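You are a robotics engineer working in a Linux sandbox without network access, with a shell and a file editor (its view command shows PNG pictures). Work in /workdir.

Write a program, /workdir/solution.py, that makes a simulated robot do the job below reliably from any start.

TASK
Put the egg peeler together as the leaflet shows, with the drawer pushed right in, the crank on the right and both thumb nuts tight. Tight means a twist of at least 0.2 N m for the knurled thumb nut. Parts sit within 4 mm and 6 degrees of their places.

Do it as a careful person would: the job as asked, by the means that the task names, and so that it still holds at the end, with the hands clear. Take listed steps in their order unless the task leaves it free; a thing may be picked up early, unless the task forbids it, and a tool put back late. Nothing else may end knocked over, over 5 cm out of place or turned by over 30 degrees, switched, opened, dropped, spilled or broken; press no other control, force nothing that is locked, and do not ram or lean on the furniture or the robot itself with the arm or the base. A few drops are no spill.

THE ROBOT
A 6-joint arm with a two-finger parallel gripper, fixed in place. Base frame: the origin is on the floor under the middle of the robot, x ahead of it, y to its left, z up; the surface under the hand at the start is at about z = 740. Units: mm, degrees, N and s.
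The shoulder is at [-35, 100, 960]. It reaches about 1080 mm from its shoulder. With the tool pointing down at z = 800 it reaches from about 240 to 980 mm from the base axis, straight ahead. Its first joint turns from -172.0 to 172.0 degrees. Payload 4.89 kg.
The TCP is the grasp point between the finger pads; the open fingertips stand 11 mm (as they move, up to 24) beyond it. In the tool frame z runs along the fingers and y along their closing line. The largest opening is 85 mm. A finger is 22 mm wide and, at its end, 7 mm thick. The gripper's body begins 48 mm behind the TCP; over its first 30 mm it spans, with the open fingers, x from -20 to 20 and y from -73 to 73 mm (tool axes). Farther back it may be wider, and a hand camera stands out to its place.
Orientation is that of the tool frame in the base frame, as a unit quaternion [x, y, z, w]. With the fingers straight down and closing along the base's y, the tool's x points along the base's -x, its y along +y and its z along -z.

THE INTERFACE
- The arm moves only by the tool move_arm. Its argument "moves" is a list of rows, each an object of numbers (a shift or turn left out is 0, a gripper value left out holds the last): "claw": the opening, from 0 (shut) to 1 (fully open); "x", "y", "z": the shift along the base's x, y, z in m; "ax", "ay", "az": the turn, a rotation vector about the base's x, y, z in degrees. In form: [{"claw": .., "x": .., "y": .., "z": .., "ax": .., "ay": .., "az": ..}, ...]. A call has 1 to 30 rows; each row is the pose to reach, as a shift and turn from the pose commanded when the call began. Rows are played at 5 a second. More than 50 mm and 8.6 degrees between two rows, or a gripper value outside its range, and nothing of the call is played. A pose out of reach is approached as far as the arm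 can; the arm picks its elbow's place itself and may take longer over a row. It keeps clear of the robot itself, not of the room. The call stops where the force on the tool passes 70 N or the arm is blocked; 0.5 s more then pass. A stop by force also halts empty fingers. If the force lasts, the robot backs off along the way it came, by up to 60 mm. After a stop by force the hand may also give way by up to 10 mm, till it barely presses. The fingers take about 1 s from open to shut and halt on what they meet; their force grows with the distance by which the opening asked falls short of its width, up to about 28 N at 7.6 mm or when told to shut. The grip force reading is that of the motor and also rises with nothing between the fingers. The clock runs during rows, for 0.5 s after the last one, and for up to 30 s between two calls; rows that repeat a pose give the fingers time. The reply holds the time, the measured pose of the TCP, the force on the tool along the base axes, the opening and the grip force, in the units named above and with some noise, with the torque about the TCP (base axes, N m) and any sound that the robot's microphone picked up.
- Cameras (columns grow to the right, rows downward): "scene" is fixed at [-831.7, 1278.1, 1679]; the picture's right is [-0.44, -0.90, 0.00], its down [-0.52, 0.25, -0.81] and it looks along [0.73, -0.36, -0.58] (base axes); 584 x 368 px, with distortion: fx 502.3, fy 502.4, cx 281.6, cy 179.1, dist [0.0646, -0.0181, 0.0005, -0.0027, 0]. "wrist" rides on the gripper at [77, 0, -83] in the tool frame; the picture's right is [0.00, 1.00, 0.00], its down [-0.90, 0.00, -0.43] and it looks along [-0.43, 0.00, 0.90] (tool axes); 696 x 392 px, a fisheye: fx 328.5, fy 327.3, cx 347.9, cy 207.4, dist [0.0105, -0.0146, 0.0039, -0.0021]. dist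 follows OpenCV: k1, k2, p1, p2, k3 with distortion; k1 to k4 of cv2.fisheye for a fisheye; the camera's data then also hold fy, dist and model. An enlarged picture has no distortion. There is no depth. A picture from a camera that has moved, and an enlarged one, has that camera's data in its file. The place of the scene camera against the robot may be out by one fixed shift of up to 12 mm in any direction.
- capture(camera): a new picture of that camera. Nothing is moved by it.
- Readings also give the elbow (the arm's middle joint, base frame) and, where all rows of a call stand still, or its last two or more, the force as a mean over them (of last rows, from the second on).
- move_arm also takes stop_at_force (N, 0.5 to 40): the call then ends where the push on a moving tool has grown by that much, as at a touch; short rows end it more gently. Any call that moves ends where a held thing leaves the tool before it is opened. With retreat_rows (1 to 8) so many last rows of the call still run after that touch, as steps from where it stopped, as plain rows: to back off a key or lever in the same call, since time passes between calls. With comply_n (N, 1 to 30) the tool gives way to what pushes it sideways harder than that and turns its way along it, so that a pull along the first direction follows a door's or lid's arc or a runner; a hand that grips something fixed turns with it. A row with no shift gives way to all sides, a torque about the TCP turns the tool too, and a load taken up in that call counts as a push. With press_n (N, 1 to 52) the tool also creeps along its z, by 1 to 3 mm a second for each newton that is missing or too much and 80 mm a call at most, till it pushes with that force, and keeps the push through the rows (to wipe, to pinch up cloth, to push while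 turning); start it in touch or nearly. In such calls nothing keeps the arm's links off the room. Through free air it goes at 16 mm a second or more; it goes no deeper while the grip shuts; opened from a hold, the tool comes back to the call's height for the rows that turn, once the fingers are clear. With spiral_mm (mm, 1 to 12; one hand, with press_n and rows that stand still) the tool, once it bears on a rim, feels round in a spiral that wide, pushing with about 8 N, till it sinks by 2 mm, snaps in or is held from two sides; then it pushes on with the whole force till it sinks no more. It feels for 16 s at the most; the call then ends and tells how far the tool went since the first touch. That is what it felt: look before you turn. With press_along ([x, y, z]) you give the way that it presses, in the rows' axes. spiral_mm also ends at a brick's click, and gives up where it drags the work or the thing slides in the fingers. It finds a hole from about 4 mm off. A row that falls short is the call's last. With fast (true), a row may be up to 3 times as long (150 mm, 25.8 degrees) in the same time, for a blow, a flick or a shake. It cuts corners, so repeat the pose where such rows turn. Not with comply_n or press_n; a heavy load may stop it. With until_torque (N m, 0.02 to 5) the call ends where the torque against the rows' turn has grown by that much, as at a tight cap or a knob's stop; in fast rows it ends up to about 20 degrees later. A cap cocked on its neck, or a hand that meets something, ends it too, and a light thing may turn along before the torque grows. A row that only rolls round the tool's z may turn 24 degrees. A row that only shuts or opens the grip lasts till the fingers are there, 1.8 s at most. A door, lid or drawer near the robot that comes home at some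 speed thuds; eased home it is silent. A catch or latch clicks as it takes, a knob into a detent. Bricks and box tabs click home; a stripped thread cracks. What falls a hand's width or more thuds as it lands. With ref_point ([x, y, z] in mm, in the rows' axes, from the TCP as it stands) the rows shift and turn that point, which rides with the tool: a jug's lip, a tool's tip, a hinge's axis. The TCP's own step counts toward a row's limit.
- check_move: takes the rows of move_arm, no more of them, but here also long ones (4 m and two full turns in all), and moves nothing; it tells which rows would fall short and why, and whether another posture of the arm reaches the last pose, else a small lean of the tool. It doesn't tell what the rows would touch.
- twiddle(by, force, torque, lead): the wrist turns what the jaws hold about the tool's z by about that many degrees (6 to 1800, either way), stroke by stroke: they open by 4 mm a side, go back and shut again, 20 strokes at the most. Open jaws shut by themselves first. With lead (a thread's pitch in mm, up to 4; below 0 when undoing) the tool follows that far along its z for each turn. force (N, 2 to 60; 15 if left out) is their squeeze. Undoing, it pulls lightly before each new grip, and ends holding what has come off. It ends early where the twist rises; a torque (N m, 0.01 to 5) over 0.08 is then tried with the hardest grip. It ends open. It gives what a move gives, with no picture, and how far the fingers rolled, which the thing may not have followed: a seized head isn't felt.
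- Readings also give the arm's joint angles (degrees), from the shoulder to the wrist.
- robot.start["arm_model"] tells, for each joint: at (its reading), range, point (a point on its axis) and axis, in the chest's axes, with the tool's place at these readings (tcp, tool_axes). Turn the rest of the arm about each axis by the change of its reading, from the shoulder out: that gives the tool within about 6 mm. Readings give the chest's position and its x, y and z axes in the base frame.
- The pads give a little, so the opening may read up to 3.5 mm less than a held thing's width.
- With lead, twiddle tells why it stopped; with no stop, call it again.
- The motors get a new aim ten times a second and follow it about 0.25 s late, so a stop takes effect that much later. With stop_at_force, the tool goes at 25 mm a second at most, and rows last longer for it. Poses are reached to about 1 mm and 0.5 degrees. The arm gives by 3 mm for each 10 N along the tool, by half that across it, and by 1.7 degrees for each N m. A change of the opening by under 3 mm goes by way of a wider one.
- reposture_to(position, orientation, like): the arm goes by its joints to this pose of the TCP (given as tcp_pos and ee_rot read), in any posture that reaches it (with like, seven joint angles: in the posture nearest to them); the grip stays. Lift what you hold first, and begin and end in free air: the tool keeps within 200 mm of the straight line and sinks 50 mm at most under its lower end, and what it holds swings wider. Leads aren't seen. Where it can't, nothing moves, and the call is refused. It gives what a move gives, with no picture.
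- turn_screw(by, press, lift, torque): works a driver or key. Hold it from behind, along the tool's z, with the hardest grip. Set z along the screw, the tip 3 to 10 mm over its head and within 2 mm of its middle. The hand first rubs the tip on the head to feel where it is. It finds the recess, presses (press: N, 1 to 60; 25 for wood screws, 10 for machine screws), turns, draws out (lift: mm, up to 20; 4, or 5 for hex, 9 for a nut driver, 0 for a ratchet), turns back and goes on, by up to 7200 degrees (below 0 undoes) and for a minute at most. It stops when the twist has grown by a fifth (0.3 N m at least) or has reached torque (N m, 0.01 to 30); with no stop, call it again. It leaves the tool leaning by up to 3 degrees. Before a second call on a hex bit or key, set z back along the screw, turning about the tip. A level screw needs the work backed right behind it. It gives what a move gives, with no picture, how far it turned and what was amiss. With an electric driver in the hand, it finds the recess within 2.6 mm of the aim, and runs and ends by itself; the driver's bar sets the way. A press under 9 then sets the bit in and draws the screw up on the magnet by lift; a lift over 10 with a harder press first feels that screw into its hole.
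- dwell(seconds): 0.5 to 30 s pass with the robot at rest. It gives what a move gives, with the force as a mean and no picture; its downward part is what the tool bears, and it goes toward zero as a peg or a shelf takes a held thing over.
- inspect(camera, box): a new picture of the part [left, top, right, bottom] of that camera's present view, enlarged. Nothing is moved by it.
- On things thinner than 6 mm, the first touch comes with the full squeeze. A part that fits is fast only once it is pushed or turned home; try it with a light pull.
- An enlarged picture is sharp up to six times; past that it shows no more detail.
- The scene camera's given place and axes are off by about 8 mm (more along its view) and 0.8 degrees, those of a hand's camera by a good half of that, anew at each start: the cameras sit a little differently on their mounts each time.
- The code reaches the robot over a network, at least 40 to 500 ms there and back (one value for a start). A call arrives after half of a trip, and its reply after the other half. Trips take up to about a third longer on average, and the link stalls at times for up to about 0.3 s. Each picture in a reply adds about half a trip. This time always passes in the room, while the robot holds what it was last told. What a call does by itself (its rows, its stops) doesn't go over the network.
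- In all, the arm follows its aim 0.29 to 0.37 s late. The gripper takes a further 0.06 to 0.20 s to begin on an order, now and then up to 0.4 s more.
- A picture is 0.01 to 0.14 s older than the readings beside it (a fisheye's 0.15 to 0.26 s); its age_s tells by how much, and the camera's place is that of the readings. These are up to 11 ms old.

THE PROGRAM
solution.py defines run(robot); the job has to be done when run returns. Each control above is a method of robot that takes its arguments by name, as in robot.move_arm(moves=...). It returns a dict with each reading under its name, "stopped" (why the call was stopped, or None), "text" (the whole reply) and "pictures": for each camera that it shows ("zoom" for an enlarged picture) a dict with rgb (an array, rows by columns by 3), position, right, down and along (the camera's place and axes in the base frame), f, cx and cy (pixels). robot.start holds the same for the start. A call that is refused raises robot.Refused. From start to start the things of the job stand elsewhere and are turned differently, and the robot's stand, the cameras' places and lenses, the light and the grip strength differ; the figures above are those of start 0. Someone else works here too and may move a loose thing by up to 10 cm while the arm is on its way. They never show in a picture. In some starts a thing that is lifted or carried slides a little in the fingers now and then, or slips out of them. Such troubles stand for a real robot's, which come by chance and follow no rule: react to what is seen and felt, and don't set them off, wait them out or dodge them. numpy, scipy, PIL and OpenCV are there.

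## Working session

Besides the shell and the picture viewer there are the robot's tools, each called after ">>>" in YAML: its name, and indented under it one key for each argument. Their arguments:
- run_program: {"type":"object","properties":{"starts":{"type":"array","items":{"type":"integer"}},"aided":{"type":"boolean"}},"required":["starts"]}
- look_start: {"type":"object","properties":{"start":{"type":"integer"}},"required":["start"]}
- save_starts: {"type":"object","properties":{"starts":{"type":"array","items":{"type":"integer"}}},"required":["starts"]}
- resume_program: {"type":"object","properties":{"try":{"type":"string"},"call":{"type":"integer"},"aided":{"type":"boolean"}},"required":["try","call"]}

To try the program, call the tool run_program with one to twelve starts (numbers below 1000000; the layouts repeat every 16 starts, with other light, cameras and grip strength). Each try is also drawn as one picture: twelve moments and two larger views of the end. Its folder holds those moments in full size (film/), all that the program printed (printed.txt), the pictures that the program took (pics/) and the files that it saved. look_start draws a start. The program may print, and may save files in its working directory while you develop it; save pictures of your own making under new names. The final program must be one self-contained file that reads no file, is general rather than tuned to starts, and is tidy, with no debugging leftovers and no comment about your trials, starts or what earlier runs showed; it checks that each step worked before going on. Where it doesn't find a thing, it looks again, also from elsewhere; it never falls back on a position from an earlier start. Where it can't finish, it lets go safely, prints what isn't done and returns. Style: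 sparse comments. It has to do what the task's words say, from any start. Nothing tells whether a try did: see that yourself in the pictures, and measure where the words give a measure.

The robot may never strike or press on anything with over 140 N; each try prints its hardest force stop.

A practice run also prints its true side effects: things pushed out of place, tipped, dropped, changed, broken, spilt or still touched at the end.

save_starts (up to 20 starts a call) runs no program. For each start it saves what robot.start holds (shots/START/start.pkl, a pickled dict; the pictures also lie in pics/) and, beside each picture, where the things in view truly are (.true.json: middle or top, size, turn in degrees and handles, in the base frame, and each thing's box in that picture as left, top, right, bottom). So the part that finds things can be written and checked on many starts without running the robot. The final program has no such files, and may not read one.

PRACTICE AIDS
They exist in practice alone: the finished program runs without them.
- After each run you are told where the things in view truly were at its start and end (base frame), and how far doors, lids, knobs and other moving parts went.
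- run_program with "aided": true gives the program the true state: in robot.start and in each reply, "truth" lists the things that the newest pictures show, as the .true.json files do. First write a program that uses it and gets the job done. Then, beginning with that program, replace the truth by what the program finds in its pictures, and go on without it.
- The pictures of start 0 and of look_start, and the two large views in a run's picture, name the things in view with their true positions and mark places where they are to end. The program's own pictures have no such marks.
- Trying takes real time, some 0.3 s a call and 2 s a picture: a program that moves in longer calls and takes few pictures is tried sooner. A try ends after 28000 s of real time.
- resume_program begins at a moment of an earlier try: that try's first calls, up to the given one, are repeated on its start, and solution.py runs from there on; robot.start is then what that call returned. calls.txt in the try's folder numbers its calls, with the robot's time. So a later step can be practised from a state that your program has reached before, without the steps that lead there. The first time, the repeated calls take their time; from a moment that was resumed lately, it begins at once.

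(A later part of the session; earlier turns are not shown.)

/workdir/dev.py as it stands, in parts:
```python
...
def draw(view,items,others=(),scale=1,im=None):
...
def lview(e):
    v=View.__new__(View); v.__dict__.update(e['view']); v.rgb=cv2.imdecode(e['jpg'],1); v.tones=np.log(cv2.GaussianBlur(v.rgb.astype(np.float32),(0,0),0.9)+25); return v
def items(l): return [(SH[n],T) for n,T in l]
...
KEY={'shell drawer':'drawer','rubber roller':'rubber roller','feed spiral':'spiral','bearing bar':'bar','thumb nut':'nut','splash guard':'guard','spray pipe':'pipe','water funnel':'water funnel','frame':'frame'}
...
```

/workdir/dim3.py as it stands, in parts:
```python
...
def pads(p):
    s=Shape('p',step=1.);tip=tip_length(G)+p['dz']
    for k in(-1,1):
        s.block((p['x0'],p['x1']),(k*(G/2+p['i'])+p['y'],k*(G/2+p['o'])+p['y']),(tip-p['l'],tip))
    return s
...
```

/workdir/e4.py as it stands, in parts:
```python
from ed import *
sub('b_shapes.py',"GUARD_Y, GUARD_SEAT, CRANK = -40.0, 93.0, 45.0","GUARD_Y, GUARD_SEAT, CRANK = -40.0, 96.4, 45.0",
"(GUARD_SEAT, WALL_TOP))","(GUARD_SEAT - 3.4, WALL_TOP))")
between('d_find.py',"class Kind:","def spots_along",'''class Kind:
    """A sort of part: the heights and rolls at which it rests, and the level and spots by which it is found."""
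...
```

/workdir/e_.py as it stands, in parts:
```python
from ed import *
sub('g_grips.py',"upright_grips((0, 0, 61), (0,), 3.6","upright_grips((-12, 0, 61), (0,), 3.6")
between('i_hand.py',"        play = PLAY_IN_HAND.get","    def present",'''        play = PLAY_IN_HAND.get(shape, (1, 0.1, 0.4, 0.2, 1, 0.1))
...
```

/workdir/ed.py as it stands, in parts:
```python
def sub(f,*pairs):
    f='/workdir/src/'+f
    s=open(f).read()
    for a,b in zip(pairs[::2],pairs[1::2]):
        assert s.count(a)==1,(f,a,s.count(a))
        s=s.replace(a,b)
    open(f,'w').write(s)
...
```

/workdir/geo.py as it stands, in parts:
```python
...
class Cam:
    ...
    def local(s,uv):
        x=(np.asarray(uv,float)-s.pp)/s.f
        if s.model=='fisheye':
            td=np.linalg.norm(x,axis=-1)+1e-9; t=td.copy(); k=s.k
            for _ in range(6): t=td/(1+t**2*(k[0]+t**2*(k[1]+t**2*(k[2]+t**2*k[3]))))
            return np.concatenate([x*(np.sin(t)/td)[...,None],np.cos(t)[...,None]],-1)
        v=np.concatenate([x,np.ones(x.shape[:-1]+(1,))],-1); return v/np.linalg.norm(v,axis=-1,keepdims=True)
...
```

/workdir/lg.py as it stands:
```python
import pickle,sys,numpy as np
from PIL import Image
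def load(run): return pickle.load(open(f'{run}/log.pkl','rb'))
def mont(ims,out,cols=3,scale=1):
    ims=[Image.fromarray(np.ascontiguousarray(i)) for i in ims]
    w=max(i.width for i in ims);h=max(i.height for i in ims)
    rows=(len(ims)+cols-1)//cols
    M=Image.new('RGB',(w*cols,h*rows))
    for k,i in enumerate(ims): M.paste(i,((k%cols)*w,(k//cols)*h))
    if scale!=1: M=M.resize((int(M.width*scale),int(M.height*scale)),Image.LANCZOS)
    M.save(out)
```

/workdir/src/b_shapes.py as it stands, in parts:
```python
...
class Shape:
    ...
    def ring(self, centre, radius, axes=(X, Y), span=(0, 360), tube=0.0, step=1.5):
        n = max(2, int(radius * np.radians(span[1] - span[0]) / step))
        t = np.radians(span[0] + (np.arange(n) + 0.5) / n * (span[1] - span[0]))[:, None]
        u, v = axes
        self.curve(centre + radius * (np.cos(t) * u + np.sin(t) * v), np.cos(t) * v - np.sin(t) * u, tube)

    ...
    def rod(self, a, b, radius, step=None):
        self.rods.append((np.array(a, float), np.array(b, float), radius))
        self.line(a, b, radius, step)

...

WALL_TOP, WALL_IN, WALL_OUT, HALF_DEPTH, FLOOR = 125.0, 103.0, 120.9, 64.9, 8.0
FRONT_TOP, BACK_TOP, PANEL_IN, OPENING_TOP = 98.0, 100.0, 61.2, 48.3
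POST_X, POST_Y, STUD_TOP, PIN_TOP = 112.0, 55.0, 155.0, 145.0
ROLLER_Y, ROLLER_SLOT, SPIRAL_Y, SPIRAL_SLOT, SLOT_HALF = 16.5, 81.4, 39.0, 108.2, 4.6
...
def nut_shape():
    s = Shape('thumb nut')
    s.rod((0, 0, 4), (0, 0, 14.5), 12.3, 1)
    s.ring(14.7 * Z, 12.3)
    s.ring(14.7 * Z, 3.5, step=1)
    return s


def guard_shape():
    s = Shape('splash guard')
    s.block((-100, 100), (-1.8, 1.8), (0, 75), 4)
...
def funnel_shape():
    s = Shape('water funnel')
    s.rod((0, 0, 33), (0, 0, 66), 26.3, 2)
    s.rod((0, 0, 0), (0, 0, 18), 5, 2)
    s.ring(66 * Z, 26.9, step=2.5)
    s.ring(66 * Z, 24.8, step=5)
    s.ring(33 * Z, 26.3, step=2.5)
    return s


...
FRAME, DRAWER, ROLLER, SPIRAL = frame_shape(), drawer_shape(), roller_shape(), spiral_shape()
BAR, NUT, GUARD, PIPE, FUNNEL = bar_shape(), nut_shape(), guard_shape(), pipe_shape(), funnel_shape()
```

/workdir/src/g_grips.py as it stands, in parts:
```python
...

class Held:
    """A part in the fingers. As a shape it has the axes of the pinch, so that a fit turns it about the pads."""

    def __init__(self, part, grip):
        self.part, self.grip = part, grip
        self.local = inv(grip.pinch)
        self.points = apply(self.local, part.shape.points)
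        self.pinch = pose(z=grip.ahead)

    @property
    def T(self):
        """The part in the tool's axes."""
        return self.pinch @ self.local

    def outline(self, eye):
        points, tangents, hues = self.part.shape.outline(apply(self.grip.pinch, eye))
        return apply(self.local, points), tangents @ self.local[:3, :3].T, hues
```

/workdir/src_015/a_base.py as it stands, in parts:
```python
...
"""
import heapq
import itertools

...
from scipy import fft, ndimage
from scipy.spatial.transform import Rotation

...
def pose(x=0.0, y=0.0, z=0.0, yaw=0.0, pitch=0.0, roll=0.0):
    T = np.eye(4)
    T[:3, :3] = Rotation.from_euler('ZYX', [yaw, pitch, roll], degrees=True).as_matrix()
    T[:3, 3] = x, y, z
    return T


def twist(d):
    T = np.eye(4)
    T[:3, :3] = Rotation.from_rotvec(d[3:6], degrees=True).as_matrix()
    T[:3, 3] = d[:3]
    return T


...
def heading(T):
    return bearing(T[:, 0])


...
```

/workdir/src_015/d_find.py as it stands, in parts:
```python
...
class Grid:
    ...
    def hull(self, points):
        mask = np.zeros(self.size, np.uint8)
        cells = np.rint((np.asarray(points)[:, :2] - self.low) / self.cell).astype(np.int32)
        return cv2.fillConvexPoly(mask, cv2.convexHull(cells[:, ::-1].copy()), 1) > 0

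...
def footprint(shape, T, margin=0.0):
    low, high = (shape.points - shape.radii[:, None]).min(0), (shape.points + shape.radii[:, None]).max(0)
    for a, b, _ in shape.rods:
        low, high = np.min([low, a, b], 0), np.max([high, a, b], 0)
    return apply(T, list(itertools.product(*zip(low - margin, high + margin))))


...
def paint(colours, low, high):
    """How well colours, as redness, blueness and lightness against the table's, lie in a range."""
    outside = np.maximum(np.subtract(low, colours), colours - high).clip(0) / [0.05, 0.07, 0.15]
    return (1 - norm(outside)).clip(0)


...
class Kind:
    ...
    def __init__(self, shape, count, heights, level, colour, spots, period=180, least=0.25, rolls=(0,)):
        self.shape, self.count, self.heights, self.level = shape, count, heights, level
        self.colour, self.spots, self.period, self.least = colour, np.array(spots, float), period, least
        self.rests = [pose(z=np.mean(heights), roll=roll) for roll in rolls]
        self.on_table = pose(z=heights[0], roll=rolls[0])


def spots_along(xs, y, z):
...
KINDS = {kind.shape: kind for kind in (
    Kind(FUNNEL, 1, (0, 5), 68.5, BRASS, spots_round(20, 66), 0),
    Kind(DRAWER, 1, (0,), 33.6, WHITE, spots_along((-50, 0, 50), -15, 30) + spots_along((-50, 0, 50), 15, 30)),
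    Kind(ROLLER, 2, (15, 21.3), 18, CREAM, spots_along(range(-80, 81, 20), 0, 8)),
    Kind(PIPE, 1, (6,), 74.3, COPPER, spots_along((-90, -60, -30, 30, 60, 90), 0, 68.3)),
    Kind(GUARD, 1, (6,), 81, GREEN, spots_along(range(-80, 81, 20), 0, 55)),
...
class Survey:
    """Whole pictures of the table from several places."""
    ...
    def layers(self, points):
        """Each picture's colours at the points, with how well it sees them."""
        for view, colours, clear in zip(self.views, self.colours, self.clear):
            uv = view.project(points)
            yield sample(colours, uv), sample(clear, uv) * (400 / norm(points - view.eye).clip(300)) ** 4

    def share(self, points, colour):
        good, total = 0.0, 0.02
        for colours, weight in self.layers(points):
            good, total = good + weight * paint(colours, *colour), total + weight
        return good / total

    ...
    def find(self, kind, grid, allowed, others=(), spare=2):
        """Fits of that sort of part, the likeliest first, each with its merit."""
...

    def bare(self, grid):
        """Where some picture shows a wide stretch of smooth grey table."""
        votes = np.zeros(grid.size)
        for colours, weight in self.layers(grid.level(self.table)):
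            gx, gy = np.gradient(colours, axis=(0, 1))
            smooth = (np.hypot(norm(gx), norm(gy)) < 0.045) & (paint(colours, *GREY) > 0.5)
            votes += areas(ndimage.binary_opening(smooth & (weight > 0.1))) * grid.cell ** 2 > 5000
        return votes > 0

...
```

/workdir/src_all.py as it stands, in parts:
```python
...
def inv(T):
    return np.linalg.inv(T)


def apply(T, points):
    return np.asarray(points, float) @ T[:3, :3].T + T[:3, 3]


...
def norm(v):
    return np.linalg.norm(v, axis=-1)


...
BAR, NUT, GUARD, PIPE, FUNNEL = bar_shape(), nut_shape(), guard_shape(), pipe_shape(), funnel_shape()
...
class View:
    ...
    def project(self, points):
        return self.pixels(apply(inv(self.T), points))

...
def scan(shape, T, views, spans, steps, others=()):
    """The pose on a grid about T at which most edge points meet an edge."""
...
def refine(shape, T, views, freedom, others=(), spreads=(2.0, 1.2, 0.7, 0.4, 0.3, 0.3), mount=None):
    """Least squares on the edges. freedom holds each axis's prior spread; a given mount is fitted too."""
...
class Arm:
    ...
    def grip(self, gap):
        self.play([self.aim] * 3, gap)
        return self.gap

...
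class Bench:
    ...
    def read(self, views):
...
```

View /workdir/v/a.png

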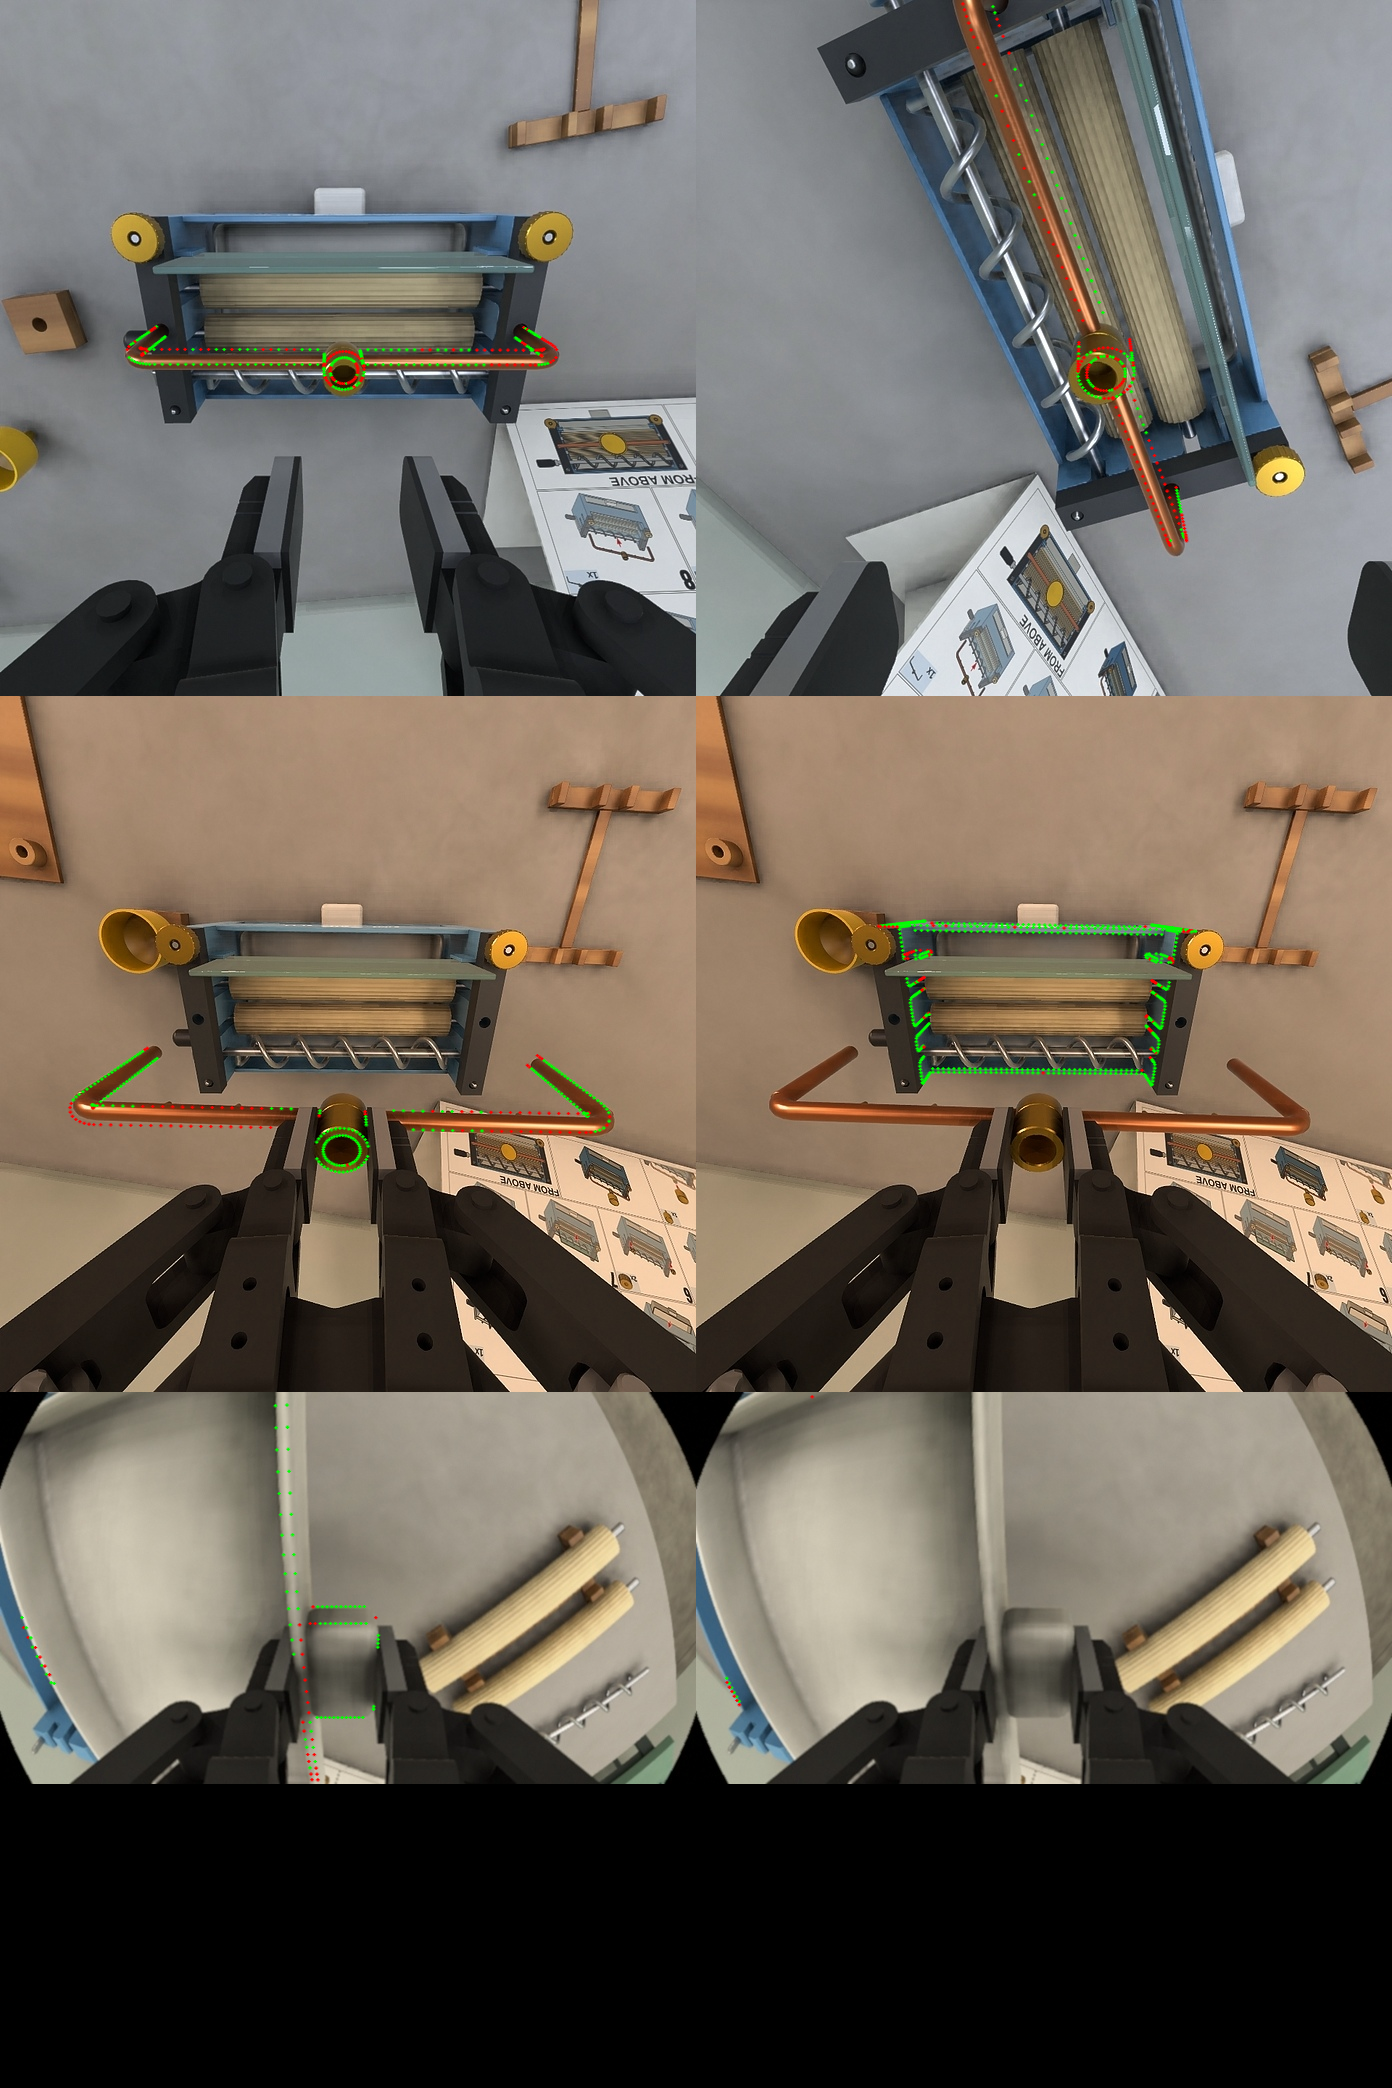

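```bash
cd /workdir; cat > t15.py <<'EOF'
from dev import *
for run in sorted(glob.glob('runs/017_start*')+glob.glob('runs/015_start*')):
    if not glob.glob(run+'/log.pkl'): continue
    L=load(run)
    out=[]
    # bars at their own confirm
    for k,e in enumerate(L):
        if e['name']=='confirm' and e['draw'][0][0]=='bearing bar':
            F=e['others'][0][1]; T=inv(F)@e['draw'][0][1]
            ends=apply(T,[(-55,0,16),(55,0,16)]); ends=ends[np.argsort(ends[:,1])]
            out.append((ends[:,0]-np.sign(ends[0,0])*112).round(1))
    ks=[k for k,e in enumerate(L) if e['name']=='confirm' and e['draw'][0][0]=='splash guard']
    late=[]
    if ks:
        e=L[ks[0]]; vs=[lview(L[ks[0]]),lview(L[ks[0]+1])]; oth=items(e['others']); F=oth[0][1]
        allo=oth+items(e['draw'])
        for i,(s,T) in enumerate(oth):
            if s is BAR:
                f=refine(BAR,T,vs,(1,1,.01,.01,.01,1),allo[:i]+allo[i+1:])
                ends=apply(inv(F)@f.T,[(-55,0,16),(55,0,16)]); ends=ends[np.argsort(ends[:,1])]
                late.append((ends[:,0]-np.sign(ends[0,0])*112).round(1))
    txt=open(run+'/log.txt').read()
    n=txt.split('STEP spray pipe')[1].split('STEP funnel')[0].count('circled') if 'STEP spray pipe' in txt else -1
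    print(run[5:],*out,'|',*late,'spacing %.1f'%(late[1].mean()-late[0].mean()) if len(late)==2 else '','circles',n)
EOF
python t15.py; grep -h "confirm spray" runs/01[57]*/log.txt | cut -c1-120
```

```text
015_start64 [-0.4 -0.5] [-0.6 -0.7] | [-0.8 -0.8] [-0.4 -0.4] spacing 0.4 circles 0
015_start65 |  circles -1
015_start66 [-0.6 -0.6] [-0.8 -0.7] | [-1.4 -1.2] [-0.7 -0.6] spacing 0.6 circles 21
015_start67 [-0.2 -0.3] [-0.  -0.2] | [-0.9 -0.9] [0.1 0.1] spacing 1.0 circles 0
015_start68 [0.5 0.2] [0.7 0.6] | [0.8 0.4] [1.3 1.1] spacing 0.6 circles 0
015_start70 [-0.5 -0.1] [-0.9 -0.6] | [-1.6 -0.9] [-1.  -0.6] spacing 0.4 circles 0
015_start71 [0.1 0.2] [1.1 0.9] | [-0.6  0. ] [0.9 0.8] spacing 1.2 circles 0
015_start72 [-0.2  0.1] [0.1 0.5] | [-1.  -0.7] [0.1 0.6] spacing 1.2 circles 1
015_start73 [0.3 0.1] [-0.1 -0.5] | [-0.4 -0.4] [-0.2 -0.4] spacing 0.1 circles 0
015_start74 [-0.5 -0.4] [-0.8 -0.9] | [-0.8 -0.7] [-0.7 -0.6] spacing 0.1 circles 0
015_start75 [-0.1  0.2] [-0.2 -0.4] |  circles -1
015_start79 [1.2 1. ] [0.6 0.1] | [1.  0.7] [1.4 1. ] spacing 0.3 circles 1
017_start80 [-0.8 -1.1] [-0.8 -0.8] | [-1.2 -1.2] [-0.7 -0.7] spacing 0.5 circles 0
017_start81 [-0.8 -0.6] [-0.5 -0.4] | [-0.9 -0.7] [0.  0.2] spacing 0.9 circles 0
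017_start82 [-0.6 -0.5] [-0.4 -0.7] | [-1.5 -1.1] [-0.4 -0.6] spacing 0.8 circles 0
017_start83 [-0.6 -0.5] [-0.5 -0.6] | [-0.5 -0.3] [-0.2 -0.4] spacing 0.1 circles 0
017_start84 [0.4 0.4] [0.5 0.4] | [0.3 0.2] [1.3 1.2] spacing 1.0 circles 0
017_start85 [-0.2 -0.5] [0.6 0.4] | [-0.2 -0.7] [1.  0.6] spacing 1.2 circles 0
017_start86 |  circles -1
017_start87 [0.8 0.4] [-0.6 -0.8] | [0.4 0.2] [-0.7 -0.7] spacing -1.0 circles 16
017_start88 [-0.1 -0.1] [-0.1 -0.2] | [-0.4 -0. ] [-0.4 -0.2] spacing -0.1 circles 0
017_start89 [-0.7 -0.9] [0.4 0.1] |  circles -1
017_start90 [0.7 0.5] [0.2 0.1] | [0.6 0.4] [0.2 0.1] spacing -0.3 circles 0
017_start91 [0.4 0.4] [0.4 0.5] | [-0.2  0.2] [0.6 0.8] spacing 0.7 circles 5
 289  952.3 confirm spray pipe <0.83 n543> [ 0.27  1.01 -0.61  0.19 -0.31 -0.04] 1.65 #48
 399 1190.8 confirm spray pipe <0.37 n540> [-0.53  0.6  -2.33  0.08 -0.85 -0.58] 4.53 #56
 306  955.6 confirm spray pipe <0.85 n546> [-0.35  0.35 -0.28  0.33  0.   -0.14] 0.76 #50
 331 1012.3 confirm spray pipe <0.87 n547> [0.84 0.74 0.32 0.27 0.15 0.07] 1.22 #49
 280  894.4 confirm spray pipe <0.88 n541> [ 0.65  0.69  0.8   0.37 -0.37  0.09] 1.86 #48
 331 1057.0 confirm spray pipe <0.86 n533> [ 0.4   0.54 -0.5   0.12 -0.09 -0.13] 1.11 #51
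 306  994.1 confirm spray pipe <0.84 n546> [-0.2   0.41 -0.38  0.3  -0.07 -0.18] 0.94 #50
 329 1007.4 confirm spray pipe <0.89 n550> [-0.02  0.54  0.14  0.5  -0.08  0.02] 0.64 #51
 356 1078.2 confirm spray pipe <0.85 n547> [ 0.17 -0.02 -0.26  0.1  -0.24 -0.17] 0.81 #54
 296 1156.4 confirm spray pipe <0.88 n547> [ 0.38  0.7  -0.25  0.16  0.07  0.07] 0.98 #48
 313  972.1 confirm spray pipe <0.47 n527> [ 0.05  0.43 -1.67  0.18 -0.16 -0.33] 2.25 #50
 282  943.1 confirm spray pipe <0.90 n550> [-0.66  0.36 -0.24  0.08  0.12 -0.03] 0.86 #48
 275  995.5 confirm spray pipe <0.83 n547> [-0.61  0.66  0.13  0.11  0.21  0.08] 1.04 #48
 330 1035.7 confirm spray pipe <0.84 n548> [-0.94  0.8  -0.63  0.09  0.    0.04] 1.44 #51
 312 1157.8 confirm spray pipe <0.84 n549> [-0.17 -0.27 -0.43  0.18  0.25  0.2 ] 0.94 #49
 340 1029.8 confirm spray pipe <0.43 n540> [-0.35  0.61 -0.63 -0.01  0.61 -0.18] 1.88 #54
 336 1049.2 confirm spray pipe <0.85 n549> [-0.32 -0.32 -0.07  0.18 -0.14 -0.04] 0.82 #51
 383 1161.2 confirm spray pipe <0.82 n547> [ 0.52  0.7  -0.29  0.16 -0.21  0.22] 1.24 #55
 300  980.0 confirm spray pipe <0.86 n537> [ 1.17  0.39 -0.16  0.05 -0.14 -0.08] 1.36 #50
```

```bash
cd /workdir; cat > t16.py <<'EOF'
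from dev import *
D={s:pickle.load(open(f'runs/016_start{s}/drops.pkl','rb')) for s in range(16,26)}
if __name__=='__main__':
  from collections import defaultdict
  o=defaultdict(list)
  for s,d in D.items():
    for (n,T),vs in zip(d['drops'],d['close']):
        c=[t for v in vs+d['tour'] for t in v['truth'] if KEY[n] in t['name'] and 'block' not in t['name'] and 'rest' not in t['name']]
        if not c: o[n].append('gone'); continue
        t=min(c,key=lambda t:norm((t['centre']-T[:3,3])[:2]))
        o[n].append('%d/%d'%(norm((t['centre']-T[:3,3])[:2]),t['centre'][2]-740))
  for n in o: print(n,*o[n])
  print(t)
EOF
python t16.py
```

```text
water funnel 41/22 53/22 66/22 48/30 42/27 1/38 1/38 19/22 44/22
thumb nut 0/7 75/7 10/7 1/7 88/7 45/12 0/7 1/7 5/8 43/7 77/7 1/7 33/7 0/7 1/7 0/7
bearing bar 18/8 1/8 0/8 5/8 12/8 7/8 1/8 1/8 27/8 125/-731 3/8 1/8 1/8 10/8 0/8 0/8 13/8 0/8 0/8 0/8
splash guard 226/43 1/43 8/61 3/37 10/11 25/6 0/37 0/37 43/5 30/53
spray pipe 0/50 0/50 2/51 52/21 0/50 6/50 0/50
feed spiral 40/12 98/12 34/12 31/12 23/12 82/12 38/12 31/12 37/12 42/12
rubber roller 0/21 1/21 1/21 1/21 1/21 0/15 10/21 2/21 4/21 1/21 5/21 2/21 2/21 11/21 7/21 1/21
{'name': 'rubber roller', 'centre': [61.0, 886.0, 761.0], 'size': [238.0, 29.0, 29.0], 'yaw': 50.0, 'tilt': 4, 'foot_top_z': [745.0, 776.0]}
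```

```bash
cd /workdir; cat > t17.py <<'EOF'
from t16 import *
ims=[]
for s,d in D.items():
    for (n,T),vs in zip(d['drops'],d['close']):
        if n!='thumb nut': continue
        c=[t for v in vs for t in v['truth'] if 'nut' in t['name']]
        t=min(c,key=lambda t:norm((t['centre']-T[:3,3])[:2]))
        if t.get('tilt',0)>20:
            print(s,t)
            for e in vs:
                v=lview(e); u=v.project(np.array([t['centre']]))[0].astype(int)
                ims.append(cv2.resize(np.pad(v.rgb,((50,50),(50,50),(0,0)))[u[1]+10:u[1]+90,u[0]+10:u[0]+90],None,fx=3,fy=3,interpolation=cv2.INTER_CUBIC))
mont(ims,'v/a.png',6)
EOF
python t17.py
```

```text
20 {'name': 'knurled thumb nut', 'centre': [560.0, 206.0, 752.0], 'size': [25.0, 24.0, 15.0], 'yaw': 61.0, 'tilt': 90, 'foot_top_z': [740.0, 764.0]}
23 {'name': 'knurled thumb nut', 'centre': [470.0, 681.0, 747.0], 'size': [25.0, 24.0, 15.0], 'yaw': 44.0, 'tilt': 180, 'foot_top_z': [740.0, 755.0]}
```

View /workdir/v/a.png

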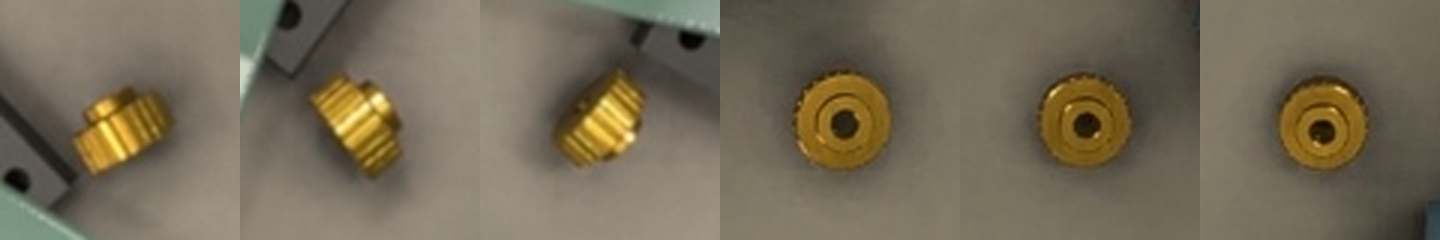

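```bash
cd /workdir; cat > e6.py <<'EOF'
from ed import *
sub('b_shapes.py', '''    s.rod((0, 0, 4), (0, 0, 14.5), 12.3, 1)
    s.ring(14.7 * Z, 12.3)
    s.ring(14.7 * Z, 3.5, step=1)
''', '''    s.rod((0, 0, 4), (0, 0, 14.5), 12.3, 1)
    s.rod((0, 0, 0), (0, 0, 4.5), 6.5, 1.5)
    s.ring(14.7 * Z, 12.3)
    s.ring(4.2 * Z, 12.2, step=3)
    s.ring(0 * Z, 6.5)
    for z in (0, 14.7):
        s.ring(z * Z, 3.5, step=1)
''', '''    s.ring(33 * Z, 26.3, step=2.5)
''', '''    s.ring(33 * Z, 26.3, step=2.5)
    s.ring(0 * Z, 5)
''', '''

WALL_TOP, WALL_IN,''', '''

class Turned:
    """A shape in other axes, so that a fit shifts and turns it along those."""

    def __init__(self, shape, local):
        self.shape, self.local, self.points = shape, local, apply(local, shape.points)

    def outline(self, eye):
        points, tangents, hues = self.shape.outline(apply(inv(self.local), eye))
        return apply(self.local, points), tangents @ self.local[:3, :3].T, hues


def middle(shape):
    return (shape.points.min(0) + shape.points.max(0)) / 2


def levelled(shape, T):
    """The shape at T in level axes through its middle, with the pose of these axes."""
    axes = pose(*apply(T, middle(shape)), heading(T))
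    return Turned(shape, inv(axes) @ T), axes


WALL_TOP, WALL_IN,''')
sub('g_grips.py', '''class Held:
    """A part in the fingers. As a shape it has the axes of the pinch, so that a fit turns it about the pads."""

    def __init__(self, part, grip):
        self.part, self.grip = part, grip
        self.local = inv(grip.pinch)
        self.points = apply(self.local, part.shape.points)
        self.pinch = pose(z=grip.ahead)
''', '''class Held(Turned):
    """A part in the fingers, in the axes of the pinch."""

    def __init__(self, part, grip):
        super().__init__(part.shape, inv(grip.pinch))
        self.part, self.grip, self.pinch = part, grip, pose(z=grip.ahead)
''', '''

    def outline(self, eye):
        points, tangents, hues = self.part.shape.outline(apply(self.grip.pinch, eye))
        return apply(self.local, points), tangents @ self.local[:3, :3].T, hues
''', '\n')
sub('a_base.py', 'import heapq\n', '', 'from scipy.spatial.transform', 'from scipy.spatial import KDTree\nfrom scipy.spatial.transform')
sub('d_find.py', '''    def bare(self, grid):''', '''    def tumbles(self, kind, grid, others, number=6):
        """Poses, any way up, at which the part fits into the space that all pictures show in its colour."""
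        cells = np.stack([grid.level(self.table + z) for z in np.arange(0, 220, grid.cell)], 2)
        votes = [np.where(weight > 0, paint(colours, *kind.colour), 0.3)
                 for colours, weight in self.layers(cells.reshape(-1, *cells.shape[2:]))]
        space = np.mean(votes, 0).reshape(cells.shape[:3]) ** 3
        for shape, T in others:
            if shape is not FRAME:
                distance, nearest = KDTree(apply(T, shape.points)).query(cells[space > 0.1])
                space[space > 0.1] *= distance > shape.radii[nearest] + 8
        seeds, random = cells[space > 0.5], np.random.default_rng(0)
        if not len(seeds):
            return
        points = random.permutation(kind.shape.points)[:80] - middle(kind.shape)
        size = norm(points).max()
        R = Rotation.random(6000, random_state=0).as_matrix()
        centres = random.choice(seeds, len(R)) - np.einsum('nij,nj->ni', R, random.choice(points, len(R)))
        for blur in np.geomspace(0.12 * size + 2, 2, 4):
            soft, best = np.pad(ndimage.gaussian_filter(space, blur / grid.cell), 1), np.full(len(R), -1.0)
            for _ in range(20):
                turned = Rotation.from_rotvec(random.normal(0, blur / size, centres.shape)).as_matrix() @ R
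                shifted = centres + random.normal(0, 0.6 * blur, centres.shape)
                at = (points @ turned.transpose(0, 2, 1) + shifted[:, None] - cells[0, 0, 0]) / grid.cell + 1
                score = ndimage.map_coordinates(soft, at.T, order=0, mode='nearest').mean(0)
                better = score > best
                R[better], centres[better], best[better] = turned[better], shifted[better], score[better]
            order = np.argsort(-best)[:len(R) // 2]
            R, centres = R[order], centres[order]
        clouds = points @ R.transpose(0, 2, 1) + centres[:, None]
        left = np.ones(len(R), bool)
        while number and left.any():
            i, number = left.argmax(), number - 1
            left &= KDTree(clouds[i]).query(clouds)[0].mean(1) > 2 + 0.08 * size
            yield twist(np.r_[centres[i], Rotation.from_matrix(R[i]).as_rotvec(degrees=True)]) @ pose(*-middle(kind.shape))

    def settle(self, shape, T, others):
        """The fit of a part that may lie any way up, from a rough pose."""
        turn = np.degrees(1 / norm(shape.points - middle(shape)).max())
        steps = np.array([1.5] * 3 + [2 * turn] * 3)
        for spans in ((5, 5, 3, 0, 0, 4), (0, 0, 4, 6, 6, 0), (3, 3, 0, 0, 0, 3)):
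            level, axes = levelled(shape, T)
            T = scan(level, axes, self.views, 1.01 * steps * spans, steps, others) @ level.local
        level, axes = levelled(shape, T)
        fit = refine(level, axes, self.views, [4] * 3 + [8] * 3, others, (3, 2, 2, 1.5, 1.0, 0.7, 0.4, 0.3))
        fit.T = fit.T @ level.local
        return fit

    def seek(self, kind, centre, others):
        """The best fit of a part that has fallen near the centre."""
        shape, grid = kind.shape, Grid([centre], 130 + norm(kind.shape.points - middle(kind.shape)).max(), 3)
        allowed = ~np.any([grid.hull(footprint(*thing)) for thing in others], 0)
        guesses = [fit.T for fit in self.find(kind, grid, allowed, others, 1)]
        about = pose(*middle(shape))
        for T in self.tumbles(kind, grid, others):
            guesses += [T @ about @ pose(roll=roll) @ inv(about) for roll in kind.alike]
        fits = [self.settle(shape, T, others) for T in guesses]
        for fit in fits:
            fit.colour = self.share(apply(fit.T, kind.spots)[None], kind.colour).mean()
            fit.merit = fit.support * (0.4 + 0.6 * fit.colour) * min(1.0, fit.count / len(shape.points))
        self.fits = fits  #dev
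        return max(fits, key=lambda fit: fit.merit)

    def bare(self, grid):''', '''        self.on_table = pose(z=heights[0], roll=rolls[0])
''', '''        self.on_table = pose(z=heights[0], roll=rolls[0])
        self.alike = {NUT: (0, 180), BAR: (0, 90, 180, 270)}.get(shape, (0,))
''')
EOF
python e6.py; cat > t18.py <<'EOF'
from t16 import *
import multiprocessing as mp
def truth_for(n,T,vs):
    c=[t for v in vs for t in v['truth'] if KEY[n] in t['name'] and 'block' not in t['name'] and 'rest' not in t['name']]
    return c
def case(a):
    s,k=a; d=D[s]; n,T=d['drops'][k]; vs=d['close'][k]; shape=SH[n]
    if len(vs)<2: return None
    views=[lview(e) for e in vs]; centre=np.r_[T[:2,3],d['F'][2,3]]
    t0=time.time()
    sv=Survey(views,d['F'][2,3],centre)
    fit=sv.seek(KINDS[shape],centre,[(FRAME,d['F'])])
    c=truth_for(n,T,vs)
    if not c: return (s,k,n,'not in view; merit %.2f'%fit.merit,fit.T)
    m=apply(fit.T,MID[n]); t=min(c,key=lambda t:norm(t['centre']-m))
    tilt=np.degrees(np.arccos(np.clip(fit.T[2,2],-1,1)))
    err=norm(t['centre']-m)
    wrong=[f.merit for f in sv.fits if min(norm(apply(f.T,MID[n])-x['centre']) for x in c)>8]
    return (s,k,n,'err %.1f tilt %d/%d sup %.2f col %.2f n%d merit %.2f best wrong %.2f  %.0fs %s'%(err,tilt,t.get('tilt',0),fit.support,fit.colour,fit.count,fit.merit,max(wrong,default=0),time.time()-t0,'BAD' if err>3.5 else ''),fit.T)
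if __name__=='__main__':
    names=sys.argv[1:]
    jobs=[(s,k) for s,d in D.items() for k,(n,T) in enumerate(d['drops']) if any(x in n for x in names)]
    with mp.Pool(2) as p: R=[r for r in p.map(case,jobs,1) if r]
    for r in sorted(R,key=lambda r:r[2]): print(*r[:4])
    pickle.dump(R,open('v/seek.pkl','wb'))
EOF
OMP_NUM_THREADS=1 OPENBLAS_NUM_THREADS=1 python t18.py funnel pipe guard
```

```text
16 5 splash guard err 93.1 tilt 0/0 sup 0.47 col 0.00 n472 merit 0.19 best wrong 0.19  4s BAD
17 4 splash guard err 1.0 tilt 0/0 sup 0.74 col 1.00 n614 merit 0.74 best wrong 0.33  6s 
18 5 splash guard err 0.4 tilt 0/0 sup 0.86 col 1.00 n551 merit 0.86 best wrong 0.49  9s 
19 2 splash guard err 0.7 tilt 0/0 sup 0.72 col 1.00 n517 merit 0.72 best wrong 0.53  9s 
20 5 splash guard err 65.0 tilt 164/76 sup 0.21 col 0.76 n489 merit 0.18 best wrong 0.18  8s BAD
21 5 splash guard err 48.0 tilt 165/87 sup 0.28 col 0.98 n548 merit 0.28 best wrong 0.28  11s BAD
22 5 splash guard err 1.2 tilt 0/0 sup 0.78 col 1.00 n546 merit 0.78 best wrong 0.61  9s 
23 5 splash guard err 0.7 tilt 0/0 sup 0.73 col 1.00 n559 merit 0.73 best wrong 0.43  9s 
24 4 splash guard err 60.2 tilt 172/89 sup 0.30 col 0.79 n535 merit 0.26 best wrong 0.26  12s BAD
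25 5 splash guard err 0.2 tilt 173/6 sup 0.79 col 0.80 n421 merit 0.70 best wrong 0.35  7s 
16 6 spray pipe err 0.9 tilt 0/0 sup 0.79 col 1.00 n740 merit 0.79 best wrong 0.26  9s 
19 3 spray pipe err 0.4 tilt 0/0 sup 0.80 col 0.51 n769 merit 0.57 best wrong 0.15  9s 
20 6 spray pipe err 1.1 tilt 2/3 sup 0.71 col 0.83 n826 merit 0.63 best wrong 0.18  10s 
21 6 spray pipe err 172.0 tilt 86/98 sup 0.16 col 0.60 n619 merit 0.12 best wrong 0.12  11s BAD
22 6 spray pipe err 0.2 tilt 0/0 sup 0.79 col 0.72 n763 merit 0.66 best wrong 0.25  9s 
23 6 spray pipe err 3.9 tilt 0/7 sup 0.56 col 0.97 n811 merit 0.55 best wrong 0.42  10s BAD
24 5 spray pipe err 0.7 tilt 0/0 sup 0.77 col 0.99 n747 merit 0.77 best wrong 0.20  11s 
16 0 water funnel err 14.1 tilt 175/56 sup 0.33 col 1.00 n325 merit 0.33 best wrong 0.33  6s BAD
17 0 water funnel err 20.1 tilt 160/56 sup 0.30 col 0.73 n461 merit 0.25 best wrong 0.25  5s BAD
18 0 water funnel err 25.4 tilt 151/57 sup 0.35 col 0.91 n375 merit 0.33 best wrong 0.33  5s BAD
20 0 water funnel err 1.0 tilt 81/85 sup 0.58 col 1.00 n464 merit 0.58 best wrong 0.27  5s 
21 0 water funnel err 1.5 tilt 85/90 sup 0.50 col 1.00 n464 merit 0.50 best wrong 0.39  6s 
22 0 water funnel err 1.0 tilt 0/0 sup 0.89 col 1.00 n343 merit 0.89 best wrong 0.48  6s 
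23 0 water funnel err 0.5 tilt 5/6 sup 0.93 col 0.99 n348 merit 0.92 best wrong 0.42  5s 
24 0 water funnel err 27.2 tilt 169/56 sup 0.34 col 1.00 n366 merit 0.34 best wrong 0.34  6s BAD
25 0 water funnel err 1.4 tilt 58/56 sup 0.65 col 1.00 n584 merit 0.65 best wrong 0.39  5s 
```

```bash
cd /workdir; cat > t19.py <<'EOF'
from t16 import *
R={(r[0],r[1]):r for r in pickle.load(open('v/seek.pkl','rb'))}
ims=[]
for a in sys.argv[1:]:
    s,k=map(int,a.split(',')); r=R[s,k]
    for e in D[s]['close'][k]:
        v=lview(e); ims.append(draw(v,[(SH[r[2]],r[4])]))
mont(ims,'v/a.png',6,0.45)
EOF
python t19.py 20,5 21,5 24,4 21,6 16,0 18,0
```

```text
(no output)
```

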